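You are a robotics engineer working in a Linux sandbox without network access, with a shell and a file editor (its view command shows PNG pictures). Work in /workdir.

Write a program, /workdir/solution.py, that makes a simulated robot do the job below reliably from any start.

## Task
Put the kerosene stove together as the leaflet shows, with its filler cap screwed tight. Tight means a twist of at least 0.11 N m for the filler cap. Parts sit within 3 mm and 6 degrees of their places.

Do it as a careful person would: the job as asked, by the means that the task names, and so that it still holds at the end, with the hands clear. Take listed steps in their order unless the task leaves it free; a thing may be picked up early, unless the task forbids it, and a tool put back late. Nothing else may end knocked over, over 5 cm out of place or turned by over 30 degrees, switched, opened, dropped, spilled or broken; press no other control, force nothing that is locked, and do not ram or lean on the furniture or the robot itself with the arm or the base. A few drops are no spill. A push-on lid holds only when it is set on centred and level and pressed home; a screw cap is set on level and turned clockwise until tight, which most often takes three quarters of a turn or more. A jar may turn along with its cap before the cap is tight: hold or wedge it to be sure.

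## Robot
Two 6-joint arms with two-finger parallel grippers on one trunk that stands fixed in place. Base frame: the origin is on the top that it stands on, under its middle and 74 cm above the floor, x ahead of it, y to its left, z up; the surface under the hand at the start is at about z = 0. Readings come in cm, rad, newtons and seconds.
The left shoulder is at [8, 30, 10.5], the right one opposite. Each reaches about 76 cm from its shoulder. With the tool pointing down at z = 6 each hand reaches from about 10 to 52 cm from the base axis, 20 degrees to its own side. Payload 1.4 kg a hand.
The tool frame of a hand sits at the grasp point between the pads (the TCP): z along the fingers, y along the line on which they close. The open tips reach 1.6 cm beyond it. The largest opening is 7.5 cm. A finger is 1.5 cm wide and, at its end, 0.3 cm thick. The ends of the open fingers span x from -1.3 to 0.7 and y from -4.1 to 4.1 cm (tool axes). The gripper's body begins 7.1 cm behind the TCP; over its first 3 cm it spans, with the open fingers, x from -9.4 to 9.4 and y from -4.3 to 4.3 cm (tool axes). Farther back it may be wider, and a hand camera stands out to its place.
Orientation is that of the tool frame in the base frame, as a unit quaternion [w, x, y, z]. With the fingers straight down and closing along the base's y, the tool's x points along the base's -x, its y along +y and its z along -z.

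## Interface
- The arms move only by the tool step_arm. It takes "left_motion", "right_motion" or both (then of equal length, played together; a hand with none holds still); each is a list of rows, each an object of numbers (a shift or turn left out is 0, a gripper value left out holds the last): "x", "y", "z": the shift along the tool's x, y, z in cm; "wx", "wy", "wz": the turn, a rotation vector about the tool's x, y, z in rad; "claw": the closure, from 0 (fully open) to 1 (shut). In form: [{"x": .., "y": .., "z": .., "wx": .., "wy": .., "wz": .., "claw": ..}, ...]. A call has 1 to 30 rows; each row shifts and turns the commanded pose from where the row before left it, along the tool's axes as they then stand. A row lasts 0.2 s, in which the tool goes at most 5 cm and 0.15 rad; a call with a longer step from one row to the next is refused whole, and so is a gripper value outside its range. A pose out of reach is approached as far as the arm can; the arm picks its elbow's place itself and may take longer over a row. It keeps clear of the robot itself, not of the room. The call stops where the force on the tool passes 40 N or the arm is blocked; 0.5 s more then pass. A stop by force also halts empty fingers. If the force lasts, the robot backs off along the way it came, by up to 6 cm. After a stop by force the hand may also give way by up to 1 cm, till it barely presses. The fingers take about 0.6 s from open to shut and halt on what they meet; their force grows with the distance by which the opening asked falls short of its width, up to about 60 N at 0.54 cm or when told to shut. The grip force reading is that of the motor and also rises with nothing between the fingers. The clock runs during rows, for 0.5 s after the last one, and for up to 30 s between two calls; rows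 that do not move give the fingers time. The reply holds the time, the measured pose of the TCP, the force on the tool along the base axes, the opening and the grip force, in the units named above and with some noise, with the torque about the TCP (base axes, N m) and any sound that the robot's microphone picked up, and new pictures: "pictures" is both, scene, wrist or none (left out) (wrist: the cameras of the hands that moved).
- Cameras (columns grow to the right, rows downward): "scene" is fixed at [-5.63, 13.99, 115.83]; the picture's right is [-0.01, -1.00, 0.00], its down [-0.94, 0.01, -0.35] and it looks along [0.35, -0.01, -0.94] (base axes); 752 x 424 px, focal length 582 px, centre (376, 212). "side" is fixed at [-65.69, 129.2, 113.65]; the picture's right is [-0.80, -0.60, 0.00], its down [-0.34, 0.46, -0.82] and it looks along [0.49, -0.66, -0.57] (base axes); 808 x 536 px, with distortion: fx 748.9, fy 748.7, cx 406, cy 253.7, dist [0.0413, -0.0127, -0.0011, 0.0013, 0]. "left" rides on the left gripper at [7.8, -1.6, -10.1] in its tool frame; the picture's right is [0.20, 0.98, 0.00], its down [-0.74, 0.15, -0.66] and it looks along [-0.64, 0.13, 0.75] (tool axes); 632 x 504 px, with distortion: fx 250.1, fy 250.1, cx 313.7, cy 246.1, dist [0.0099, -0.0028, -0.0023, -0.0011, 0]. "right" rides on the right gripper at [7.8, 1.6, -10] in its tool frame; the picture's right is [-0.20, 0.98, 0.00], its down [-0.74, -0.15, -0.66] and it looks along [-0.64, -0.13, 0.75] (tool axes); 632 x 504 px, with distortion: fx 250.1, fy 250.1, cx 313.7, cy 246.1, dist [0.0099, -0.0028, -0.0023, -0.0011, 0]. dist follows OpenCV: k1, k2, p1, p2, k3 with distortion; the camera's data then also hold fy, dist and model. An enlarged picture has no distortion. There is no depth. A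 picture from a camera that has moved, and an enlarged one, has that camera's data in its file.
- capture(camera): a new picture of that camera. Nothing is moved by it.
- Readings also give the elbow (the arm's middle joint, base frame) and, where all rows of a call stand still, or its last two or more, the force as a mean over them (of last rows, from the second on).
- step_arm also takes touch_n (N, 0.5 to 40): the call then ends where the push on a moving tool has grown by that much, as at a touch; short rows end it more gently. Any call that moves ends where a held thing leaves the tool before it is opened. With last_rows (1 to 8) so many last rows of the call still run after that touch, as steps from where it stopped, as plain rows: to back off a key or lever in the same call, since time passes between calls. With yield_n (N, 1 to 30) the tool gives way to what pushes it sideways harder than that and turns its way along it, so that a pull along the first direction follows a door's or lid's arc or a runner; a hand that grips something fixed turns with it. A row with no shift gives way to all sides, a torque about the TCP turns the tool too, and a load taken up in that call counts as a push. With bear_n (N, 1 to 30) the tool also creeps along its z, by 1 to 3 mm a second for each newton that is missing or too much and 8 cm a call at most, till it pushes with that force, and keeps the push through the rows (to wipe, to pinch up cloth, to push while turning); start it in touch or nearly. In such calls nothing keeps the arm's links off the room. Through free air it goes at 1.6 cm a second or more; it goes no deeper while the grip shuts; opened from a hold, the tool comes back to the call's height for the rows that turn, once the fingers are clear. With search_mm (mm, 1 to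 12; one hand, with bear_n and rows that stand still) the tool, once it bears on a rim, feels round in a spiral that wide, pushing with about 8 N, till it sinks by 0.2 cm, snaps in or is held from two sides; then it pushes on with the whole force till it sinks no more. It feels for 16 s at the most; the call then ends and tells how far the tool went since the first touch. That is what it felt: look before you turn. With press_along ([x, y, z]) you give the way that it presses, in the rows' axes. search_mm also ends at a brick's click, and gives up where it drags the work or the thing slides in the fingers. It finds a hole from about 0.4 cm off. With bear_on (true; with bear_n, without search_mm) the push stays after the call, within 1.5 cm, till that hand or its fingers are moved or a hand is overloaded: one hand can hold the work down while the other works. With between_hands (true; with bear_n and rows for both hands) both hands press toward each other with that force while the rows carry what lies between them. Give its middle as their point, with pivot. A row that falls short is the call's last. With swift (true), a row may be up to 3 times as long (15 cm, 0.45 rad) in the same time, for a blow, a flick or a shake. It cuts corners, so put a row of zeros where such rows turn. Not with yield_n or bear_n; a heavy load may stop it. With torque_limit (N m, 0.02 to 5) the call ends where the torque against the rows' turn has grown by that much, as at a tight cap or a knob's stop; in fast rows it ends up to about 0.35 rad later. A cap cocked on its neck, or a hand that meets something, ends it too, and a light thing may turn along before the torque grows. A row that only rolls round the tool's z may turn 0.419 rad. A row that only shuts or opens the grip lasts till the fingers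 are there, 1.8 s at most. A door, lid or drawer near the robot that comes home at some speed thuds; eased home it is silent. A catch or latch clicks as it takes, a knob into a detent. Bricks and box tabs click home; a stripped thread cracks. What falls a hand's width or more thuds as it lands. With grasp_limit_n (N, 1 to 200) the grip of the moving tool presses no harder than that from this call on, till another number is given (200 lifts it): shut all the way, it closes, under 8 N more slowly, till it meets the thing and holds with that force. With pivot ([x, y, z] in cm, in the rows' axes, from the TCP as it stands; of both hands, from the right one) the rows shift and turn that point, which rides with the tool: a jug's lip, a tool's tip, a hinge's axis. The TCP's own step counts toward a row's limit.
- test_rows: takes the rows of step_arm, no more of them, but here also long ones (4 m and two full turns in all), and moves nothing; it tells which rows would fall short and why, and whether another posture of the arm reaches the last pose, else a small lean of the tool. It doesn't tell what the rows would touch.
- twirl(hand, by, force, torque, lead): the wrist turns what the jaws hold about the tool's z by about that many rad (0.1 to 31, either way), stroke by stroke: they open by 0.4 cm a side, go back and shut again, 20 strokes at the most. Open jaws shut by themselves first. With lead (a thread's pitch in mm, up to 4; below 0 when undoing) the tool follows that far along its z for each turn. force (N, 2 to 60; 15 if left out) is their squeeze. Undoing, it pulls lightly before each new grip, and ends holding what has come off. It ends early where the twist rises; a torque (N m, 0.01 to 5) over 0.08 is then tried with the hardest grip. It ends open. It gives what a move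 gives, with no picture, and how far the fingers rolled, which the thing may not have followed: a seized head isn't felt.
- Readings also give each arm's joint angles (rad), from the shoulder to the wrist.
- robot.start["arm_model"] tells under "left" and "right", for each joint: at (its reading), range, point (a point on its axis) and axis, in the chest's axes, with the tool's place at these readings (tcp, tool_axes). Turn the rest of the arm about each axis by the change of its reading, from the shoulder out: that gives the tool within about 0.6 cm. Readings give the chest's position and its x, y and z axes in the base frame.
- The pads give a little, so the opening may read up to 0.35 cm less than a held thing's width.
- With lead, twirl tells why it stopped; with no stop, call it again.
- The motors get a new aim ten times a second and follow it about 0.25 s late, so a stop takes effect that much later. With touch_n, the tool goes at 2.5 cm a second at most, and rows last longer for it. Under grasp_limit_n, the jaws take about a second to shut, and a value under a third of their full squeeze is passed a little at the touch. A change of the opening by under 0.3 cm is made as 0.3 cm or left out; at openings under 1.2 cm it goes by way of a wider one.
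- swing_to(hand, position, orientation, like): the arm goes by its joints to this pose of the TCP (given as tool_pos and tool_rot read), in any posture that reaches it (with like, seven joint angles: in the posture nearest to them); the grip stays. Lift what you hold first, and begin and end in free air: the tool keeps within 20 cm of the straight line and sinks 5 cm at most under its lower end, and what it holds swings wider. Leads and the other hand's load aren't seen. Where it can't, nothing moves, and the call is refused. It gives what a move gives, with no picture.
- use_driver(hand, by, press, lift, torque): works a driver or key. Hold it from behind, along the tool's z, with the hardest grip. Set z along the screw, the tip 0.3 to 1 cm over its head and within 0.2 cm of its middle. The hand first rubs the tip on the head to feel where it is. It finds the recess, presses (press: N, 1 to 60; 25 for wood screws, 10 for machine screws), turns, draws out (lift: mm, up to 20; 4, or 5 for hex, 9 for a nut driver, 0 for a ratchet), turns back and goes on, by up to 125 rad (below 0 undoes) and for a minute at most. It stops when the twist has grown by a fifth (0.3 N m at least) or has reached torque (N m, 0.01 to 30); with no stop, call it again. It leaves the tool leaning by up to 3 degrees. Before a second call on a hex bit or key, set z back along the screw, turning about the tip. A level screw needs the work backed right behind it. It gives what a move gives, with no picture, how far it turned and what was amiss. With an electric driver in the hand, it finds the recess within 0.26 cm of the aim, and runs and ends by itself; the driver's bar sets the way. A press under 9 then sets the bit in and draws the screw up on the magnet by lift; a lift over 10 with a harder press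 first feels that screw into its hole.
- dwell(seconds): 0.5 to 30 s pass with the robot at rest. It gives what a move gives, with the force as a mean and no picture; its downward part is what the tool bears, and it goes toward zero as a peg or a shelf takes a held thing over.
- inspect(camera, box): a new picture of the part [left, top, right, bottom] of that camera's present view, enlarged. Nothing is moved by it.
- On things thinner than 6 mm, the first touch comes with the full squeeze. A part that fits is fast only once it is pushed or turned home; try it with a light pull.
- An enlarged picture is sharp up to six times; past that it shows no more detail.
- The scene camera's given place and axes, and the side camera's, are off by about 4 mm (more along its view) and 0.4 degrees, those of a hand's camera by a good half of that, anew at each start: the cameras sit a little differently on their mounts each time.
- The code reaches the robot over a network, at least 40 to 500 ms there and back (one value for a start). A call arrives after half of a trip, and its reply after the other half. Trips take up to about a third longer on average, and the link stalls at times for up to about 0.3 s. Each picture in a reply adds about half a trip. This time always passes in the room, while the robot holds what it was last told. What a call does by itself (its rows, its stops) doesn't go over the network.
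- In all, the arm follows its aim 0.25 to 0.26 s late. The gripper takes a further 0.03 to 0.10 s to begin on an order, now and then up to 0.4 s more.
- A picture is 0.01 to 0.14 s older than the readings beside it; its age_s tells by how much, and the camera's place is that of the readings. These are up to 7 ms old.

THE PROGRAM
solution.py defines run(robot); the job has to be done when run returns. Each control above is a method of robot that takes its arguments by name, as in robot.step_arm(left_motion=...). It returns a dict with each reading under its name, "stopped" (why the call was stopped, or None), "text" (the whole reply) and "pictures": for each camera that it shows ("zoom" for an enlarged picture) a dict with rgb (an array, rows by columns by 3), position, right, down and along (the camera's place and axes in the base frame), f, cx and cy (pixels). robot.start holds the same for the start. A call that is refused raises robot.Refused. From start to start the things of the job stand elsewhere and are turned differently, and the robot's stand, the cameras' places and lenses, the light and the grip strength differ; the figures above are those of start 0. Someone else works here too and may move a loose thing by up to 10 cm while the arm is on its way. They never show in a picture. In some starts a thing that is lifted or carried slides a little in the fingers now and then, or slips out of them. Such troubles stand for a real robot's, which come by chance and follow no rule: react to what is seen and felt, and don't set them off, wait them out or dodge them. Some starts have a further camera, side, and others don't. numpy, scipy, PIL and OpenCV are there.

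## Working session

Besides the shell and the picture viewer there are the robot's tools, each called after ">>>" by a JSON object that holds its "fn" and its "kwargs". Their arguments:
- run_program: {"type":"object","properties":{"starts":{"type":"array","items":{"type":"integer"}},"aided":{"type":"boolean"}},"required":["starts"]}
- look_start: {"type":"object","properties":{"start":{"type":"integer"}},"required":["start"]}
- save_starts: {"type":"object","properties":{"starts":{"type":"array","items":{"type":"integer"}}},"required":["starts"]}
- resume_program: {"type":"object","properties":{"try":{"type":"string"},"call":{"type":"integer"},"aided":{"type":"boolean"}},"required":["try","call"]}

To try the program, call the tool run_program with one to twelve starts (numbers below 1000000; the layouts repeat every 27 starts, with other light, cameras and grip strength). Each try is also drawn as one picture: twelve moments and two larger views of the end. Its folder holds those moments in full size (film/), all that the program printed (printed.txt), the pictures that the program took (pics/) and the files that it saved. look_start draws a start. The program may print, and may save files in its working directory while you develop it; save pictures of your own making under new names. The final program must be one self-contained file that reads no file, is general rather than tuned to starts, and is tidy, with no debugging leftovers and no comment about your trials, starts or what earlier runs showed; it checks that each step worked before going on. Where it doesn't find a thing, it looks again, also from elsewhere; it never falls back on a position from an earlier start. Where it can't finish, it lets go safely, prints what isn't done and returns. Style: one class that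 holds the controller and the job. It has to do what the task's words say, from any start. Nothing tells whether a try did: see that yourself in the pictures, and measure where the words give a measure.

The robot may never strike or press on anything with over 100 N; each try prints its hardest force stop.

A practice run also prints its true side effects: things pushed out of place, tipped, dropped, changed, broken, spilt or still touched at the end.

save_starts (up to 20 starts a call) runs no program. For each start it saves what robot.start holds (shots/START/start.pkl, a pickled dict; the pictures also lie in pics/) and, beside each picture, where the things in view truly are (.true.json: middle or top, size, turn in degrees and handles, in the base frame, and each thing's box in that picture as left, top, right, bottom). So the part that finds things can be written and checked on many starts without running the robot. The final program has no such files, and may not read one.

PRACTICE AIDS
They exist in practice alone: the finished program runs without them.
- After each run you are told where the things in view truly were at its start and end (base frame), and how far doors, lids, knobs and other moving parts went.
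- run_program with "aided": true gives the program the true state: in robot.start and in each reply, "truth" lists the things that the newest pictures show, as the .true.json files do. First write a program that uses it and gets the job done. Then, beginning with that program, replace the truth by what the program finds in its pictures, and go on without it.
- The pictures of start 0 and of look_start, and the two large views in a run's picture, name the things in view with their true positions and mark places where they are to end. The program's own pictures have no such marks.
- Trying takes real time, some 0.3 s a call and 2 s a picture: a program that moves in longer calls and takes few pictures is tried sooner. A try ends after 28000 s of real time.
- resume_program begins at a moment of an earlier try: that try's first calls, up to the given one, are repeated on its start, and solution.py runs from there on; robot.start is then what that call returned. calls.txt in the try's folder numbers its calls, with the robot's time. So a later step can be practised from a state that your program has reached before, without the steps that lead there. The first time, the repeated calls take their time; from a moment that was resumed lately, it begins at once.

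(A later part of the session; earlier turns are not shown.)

```bash
cd /workdir/w; L=../runs/033_start128/log.txt; awk -F'[][]' '$2>=520' $L | grep -v "check\|see [dwnl]" | cut -c1-200 | tail -40; L=../runs/033_start119/log.txt;  awk -F'[][]' '$2>=405 && $2<=490' $L | grep  "dip\|down\|WATCH\|WRIG\|=====\|TROU\|see leg\|see tank" | cut -c1-165 | head -50
```

```text
[520]   miss [ 0.06  0.05  0.    0.11 -0.36 -0.06]
[521] width 4.33 54.9 astray [-0.03  0.07  0.02 -0.13 -0.3   0.2 ]
[522] lifted 1.5 2.02 4.33
[524]   see plate True share 0.75 shown 0.55 sur 2 rank 0 [ 0.   -0.01  0.03  0.26 -0.02  0.22]
[524]   see spreader True share 0.81 shown 1.00 sur 0 rank 0 [ 0.    0.01 -0.    0.04  0.04  0.03]
[524]   see support True share 0.66 shown 0.64 sur 3 rank 0 [ 0.2   0.   -0.01 -0.06  1.28  0.04]
[526]   see plate True share 0.67 shown 0.39 sur 4 rank 0 [-0.01 -0.02  0.02  0.72 -0.15 -0.23]
[526]   see spreader True share 0.78 shown 0.53 sur 1 rank 0 [ 0.    0.01 -0.    0.04  0.12  0.07]
[526]   see support True share 0.77 shown 0.75 sur 5 rank 0 [ 0.02 -0.02 -0.07 -0.26  0.9   0.08]
[527] WATCH [ -3.77 -21.36  18.26]
[528]   see tank True share 0.70 shown 0.23 sur 4 rank 0 [ 0.06 -0.01  0.04 -1.62  2.39  2.89]
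[528]   see plate True share 0.66 shown 0.40 sur 2 rank 0 [ 0.02 -0.    0.01 -0.23 -0.6  -0.38]
[528]   see support True share 0.81 shown 0.15 sur 4 rank 0 [-0.17 -0.    0.06  0.03 -2.3   0.14]
[529]   see plate True share 0.67 shown 0.23 sur 1 rank 0 [-0.   -0.   -0.01  0.07 -0.12  0.07]
[529]   see support True share 0.71 shown 0.21 sur 0 rank 0 [-0.03  0.    0.04 -0.01  0.   -0.07]
[530]   miss [ 0.04  0.2  -0.05 -2.62 -0.05 -4.11]
[531]   miss [ 0.07  0.03  0.05 -0.3   1.95  0.91]
[532]   miss [-0.05 -0.06  0.01  0.27  0.27  4.58]
[533]   miss [-0.06  0.02 -0.02 -0.39 -1.11  0.8 ]
[534]   miss [ 0.09  0.07  0.01  1.08  0.24 -3.41]
[535]   miss [-0.07 -0.    0.03 -0.12 -0.5   1.51]
[536] dip [-0.09 -0.04 -0.04 -2.85  1.21 -0.38] F [1.5, -1.8, 3.5]
[537] dip [-0.09 -0.05 -0.06 -2.55  0.98  0.95] F [1.2, -1.1, 4.5]
[538] TEXT step_arm left hand out of reach, approached as far as the arm can: row 1 (row 1: the arm can't take that pose from this posture; short by 0.0 cm and 0.052 rad)
[538] TROUBLE out of reach
[554]    cand [38.7   3.    1.88] [0. 0. 1.] 0.48
[554]   choose support 0.48
[554]   find support False
[557] SEEK support [44.5  6.   8. ] [-8.28 -7.13 16.83]
[557]    cand [54.    7.5   1.88] [0. 0. 1.] 0.56
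[557]   choose support 0.56
[559] SEEK support [54.02  7.59  1.88] [-9.37 -7.96 29.82]
[559]   choose support 0.16
[561] SEEK support [54.02  7.59  1.88] [-16.42 -17.22  12.97]
[561]    cand [44.22  6.09 21.89] [0. 0. 1.] 0.57
[561]   choose support 0.57
[563]   see tank True share 0.61 shown 0.28 sur 6 rank 0 [ 0.01 -0.01 -0.08 -0.24 -1.89 -0.29]
[563] SEEK support [44.29  6.06 21.87] [-8.68  5.73 22.02]
[563]    cand [44.22  6.09 21.89] [0. 0. 1.] 0.62
[563]   choose support 0.62
[405] down [  0.13   0.06   0.41  -0.71   1.41 -12.56] F [-2.5, 1.7, 4.4]
[407]   see leg True share 0.87 shown 0.47 sur 0 rank 0 [-0.01 -0.01 -0.    0.25 -0.34 -0.04]
[410] WATCH [  0.9  -18.05  17.21]
[411]   see tank True share 0.79 shown 0.22 sur 4 rank 0 [ 0.05  0.04  0.05 -1.61 -1.96  1.82]
[411]   see leg True share 0.70 shown 0.77 sur 5 rank 0 [ 0.02 -0.16  0.   -0.28 -0.04  0.96]
[411]   see leg True share 0.81 shown 0.58 sur 1 rank 0 [-0.02  0.02 -0.01 -0.12 -0.59 -0.12]
[412]   see tank True share 0.57 shown 0.13 sur 3 rank 0 [ 0.02  0.02 -0.02  0.27 -0.06  0.06]
[412]   see leg True share 0.81 shown 0.50 sur 1 rank 0 [ 0.04  0.02  0.   -0.29  0.55 -0.35]
[418] dip [-0.18 -0.35  0.13  0.74 -0.13 -2.65] F [-2.2, 1.4, -1.4]
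[419] down [-0.04 -0.17  0.52  0.92  0.07 -3.53] F [2.6, -1.3, 3.0]
[420] down [  0.15   0.06   0.58   0.4    0.23 -11.75] F [1.5, -1.1, 7.1]
[421] WRIGGLE [  0.15   0.07   0.54  -0.48  -0.12 -12.24] F [2.6, -1.5, 3.4]
[422] down [  0.15   0.05   0.73  -0.27   1.87 -12.06] F [-3.4, 2.6, 3.5]
[424]   see leg True share 0.89 shown 0.46 sur 1 rank 0 [ 0.02  0.    0.    0.32 -0.13  0.08]
[429] dip [-0.14 -0.28  0.64  0.09  0.13 -0.56] F [-1.0, 1.1, -0.8]
[430] down [-0.04 -0.08  1.01 -0.53  0.41 -3.85] F [2.0, -2.3, 3.8]
[431] down [  0.09   0.11   1.21   0.04   0.53 -11.88] F [0.7, -2.0, 6.1]
[432] WRIGGLE [  0.11   0.11   1.15  -0.46  -0.53 -12.03] F [1.6, -0.9, 1.0]
[433] down [  0.12   0.08   1.31  -0.06   1.75 -12.  ] F [-2.6, 2.3, 4.6]
[435]   see leg True share 0.90 shown 0.42 sur 0 rank 0 [ 0.    0.    0.    0.11 -0.09 -0.04]
[436] WATCH [ -5.28 -19.73  16.49]
[437]   see tank True share 0.75 shown 0.26 sur 6 rank 0 [-0.04  0.01  0.04 -0.53 -3.76  0.55]
[437]   see leg True share 0.61 shown 0.54 sur 0 rank 0 [-0.    0.01  0.   -0.1  -0.01 -0.1 ]
[437]   see leg True share 0.83 shown 0.52 sur 5 rank 0 [-0.09 -0.01 -0.02  0.15 -1.89 -1.42]
[438]   see tank True share 0.69 shown 0.13 sur 4 rank 1 [ 0.05  0.09 -0.02 -0.89  0.58  0.5 ]
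[438]   see leg True share 0.77 shown 0.38 sur 1 rank 0 [ 0.03  0.01  0.   -0.16  0.64 -0.24]
[446] dip [-0.15 -0.37  0.88  1.35 -2.11 -0.5 ] F [-0.6, 0.6, 0.7]
[447] down [-0.02 -0.13  1.35  1.03 -1.87 -3.15] F [2.5, -2.7, 3.1]
[448] down [  0.14   0.09   1.57   0.42  -0.31 -10.18] F [2.4, -1.8, 4.7]
[449] WRIGGLE [  0.18   0.12   1.58  -0.91  -0.7  -10.56] F [3.1, -2.0, 4.0]
[450] down [  0.22   0.15   1.77  -0.13   0.98 -10.34] F [-0.8, 0.9, 5.9]
[452]   see leg True share 0.93 shown 0.44 sur 1 rank 0 [-0.01  0.01  0.    0.19 -0.29  0.22]
[458] dip [-0.13 -0.29  2.15  0.47  1.36 -1.17] F [-1.2, -1.1, 0.4]
[459] down [-0.07 -0.13  2.45  0.47  0.95 -2.86] F [1.1, -1.6, 2.0]
[460] down [  0.05   0.05   2.46   0.36   1.03 -11.18] F [0.6, -1.5, 7.1]
[461] WRIGGLE [  0.02   0.04   2.39  -0.13  -0.28 -11.36] F [2.8, -1.2, 3.9]
[462] down [  0.09   0.07   2.39   0.01   1.01 -11.06] F [0.6, -0.9, 9.4]
[464]   see leg True share 0.88 shown 0.40 sur 1 rank 0 [ 0.01  0.    0.    0.19  0.18 -0.11]
[471] dip [-0.22 -0.14  2.9  -1.08 -0.9  -1.2 ] F [-1.8, -0.2, 0.6]
[472] down [-0.18 -0.06  2.97 -0.7  -1.38 -1.92] F [1.3, -2.8, 1.8]
[473] down [ -0.05   0.14   2.96  -0.97  -0.88 -10.79] F [0.0, -0.2, 4.6]
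[474] WRIGGLE [ -0.04   0.15   2.97  -0.46  -0.67 -10.52] F [2.2, -2.3, 4.4]
[475] down [ -0.01   0.15   2.77  -0.89  -0.35 -10.04] F [0.1, 0.1, 9.9]
[477]   see leg True share 0.87 shown 0.38 sur 0 rank 0 [-0.01  0.    0.    0.07 -0.1  -0.04]
[479] dip [-0.22 -0.26  2.91  1.54  0.11  0.6 ] F [-1.5, 0.8, -2.1]
[480] down [-0.14 -0.05  3.26  0.58  0.32 -2.24] F [2.5, -2.1, 2.4]
[481] down [  0.02   0.2    3.44   0.59   1.31 -10.48] F [2.2, -1.6, 6.6]
[482] WRIGGLE [  0.04   0.28   3.35   0.21   1.51 -10.72] F [4.6, -2.0, 4.7]
[483] down [  0.03   0.21   3.26   0.14   2.31 -10.11] F [-3.0, 2.4, 4.6]
[484] TROUBLE the leg does not go in
```

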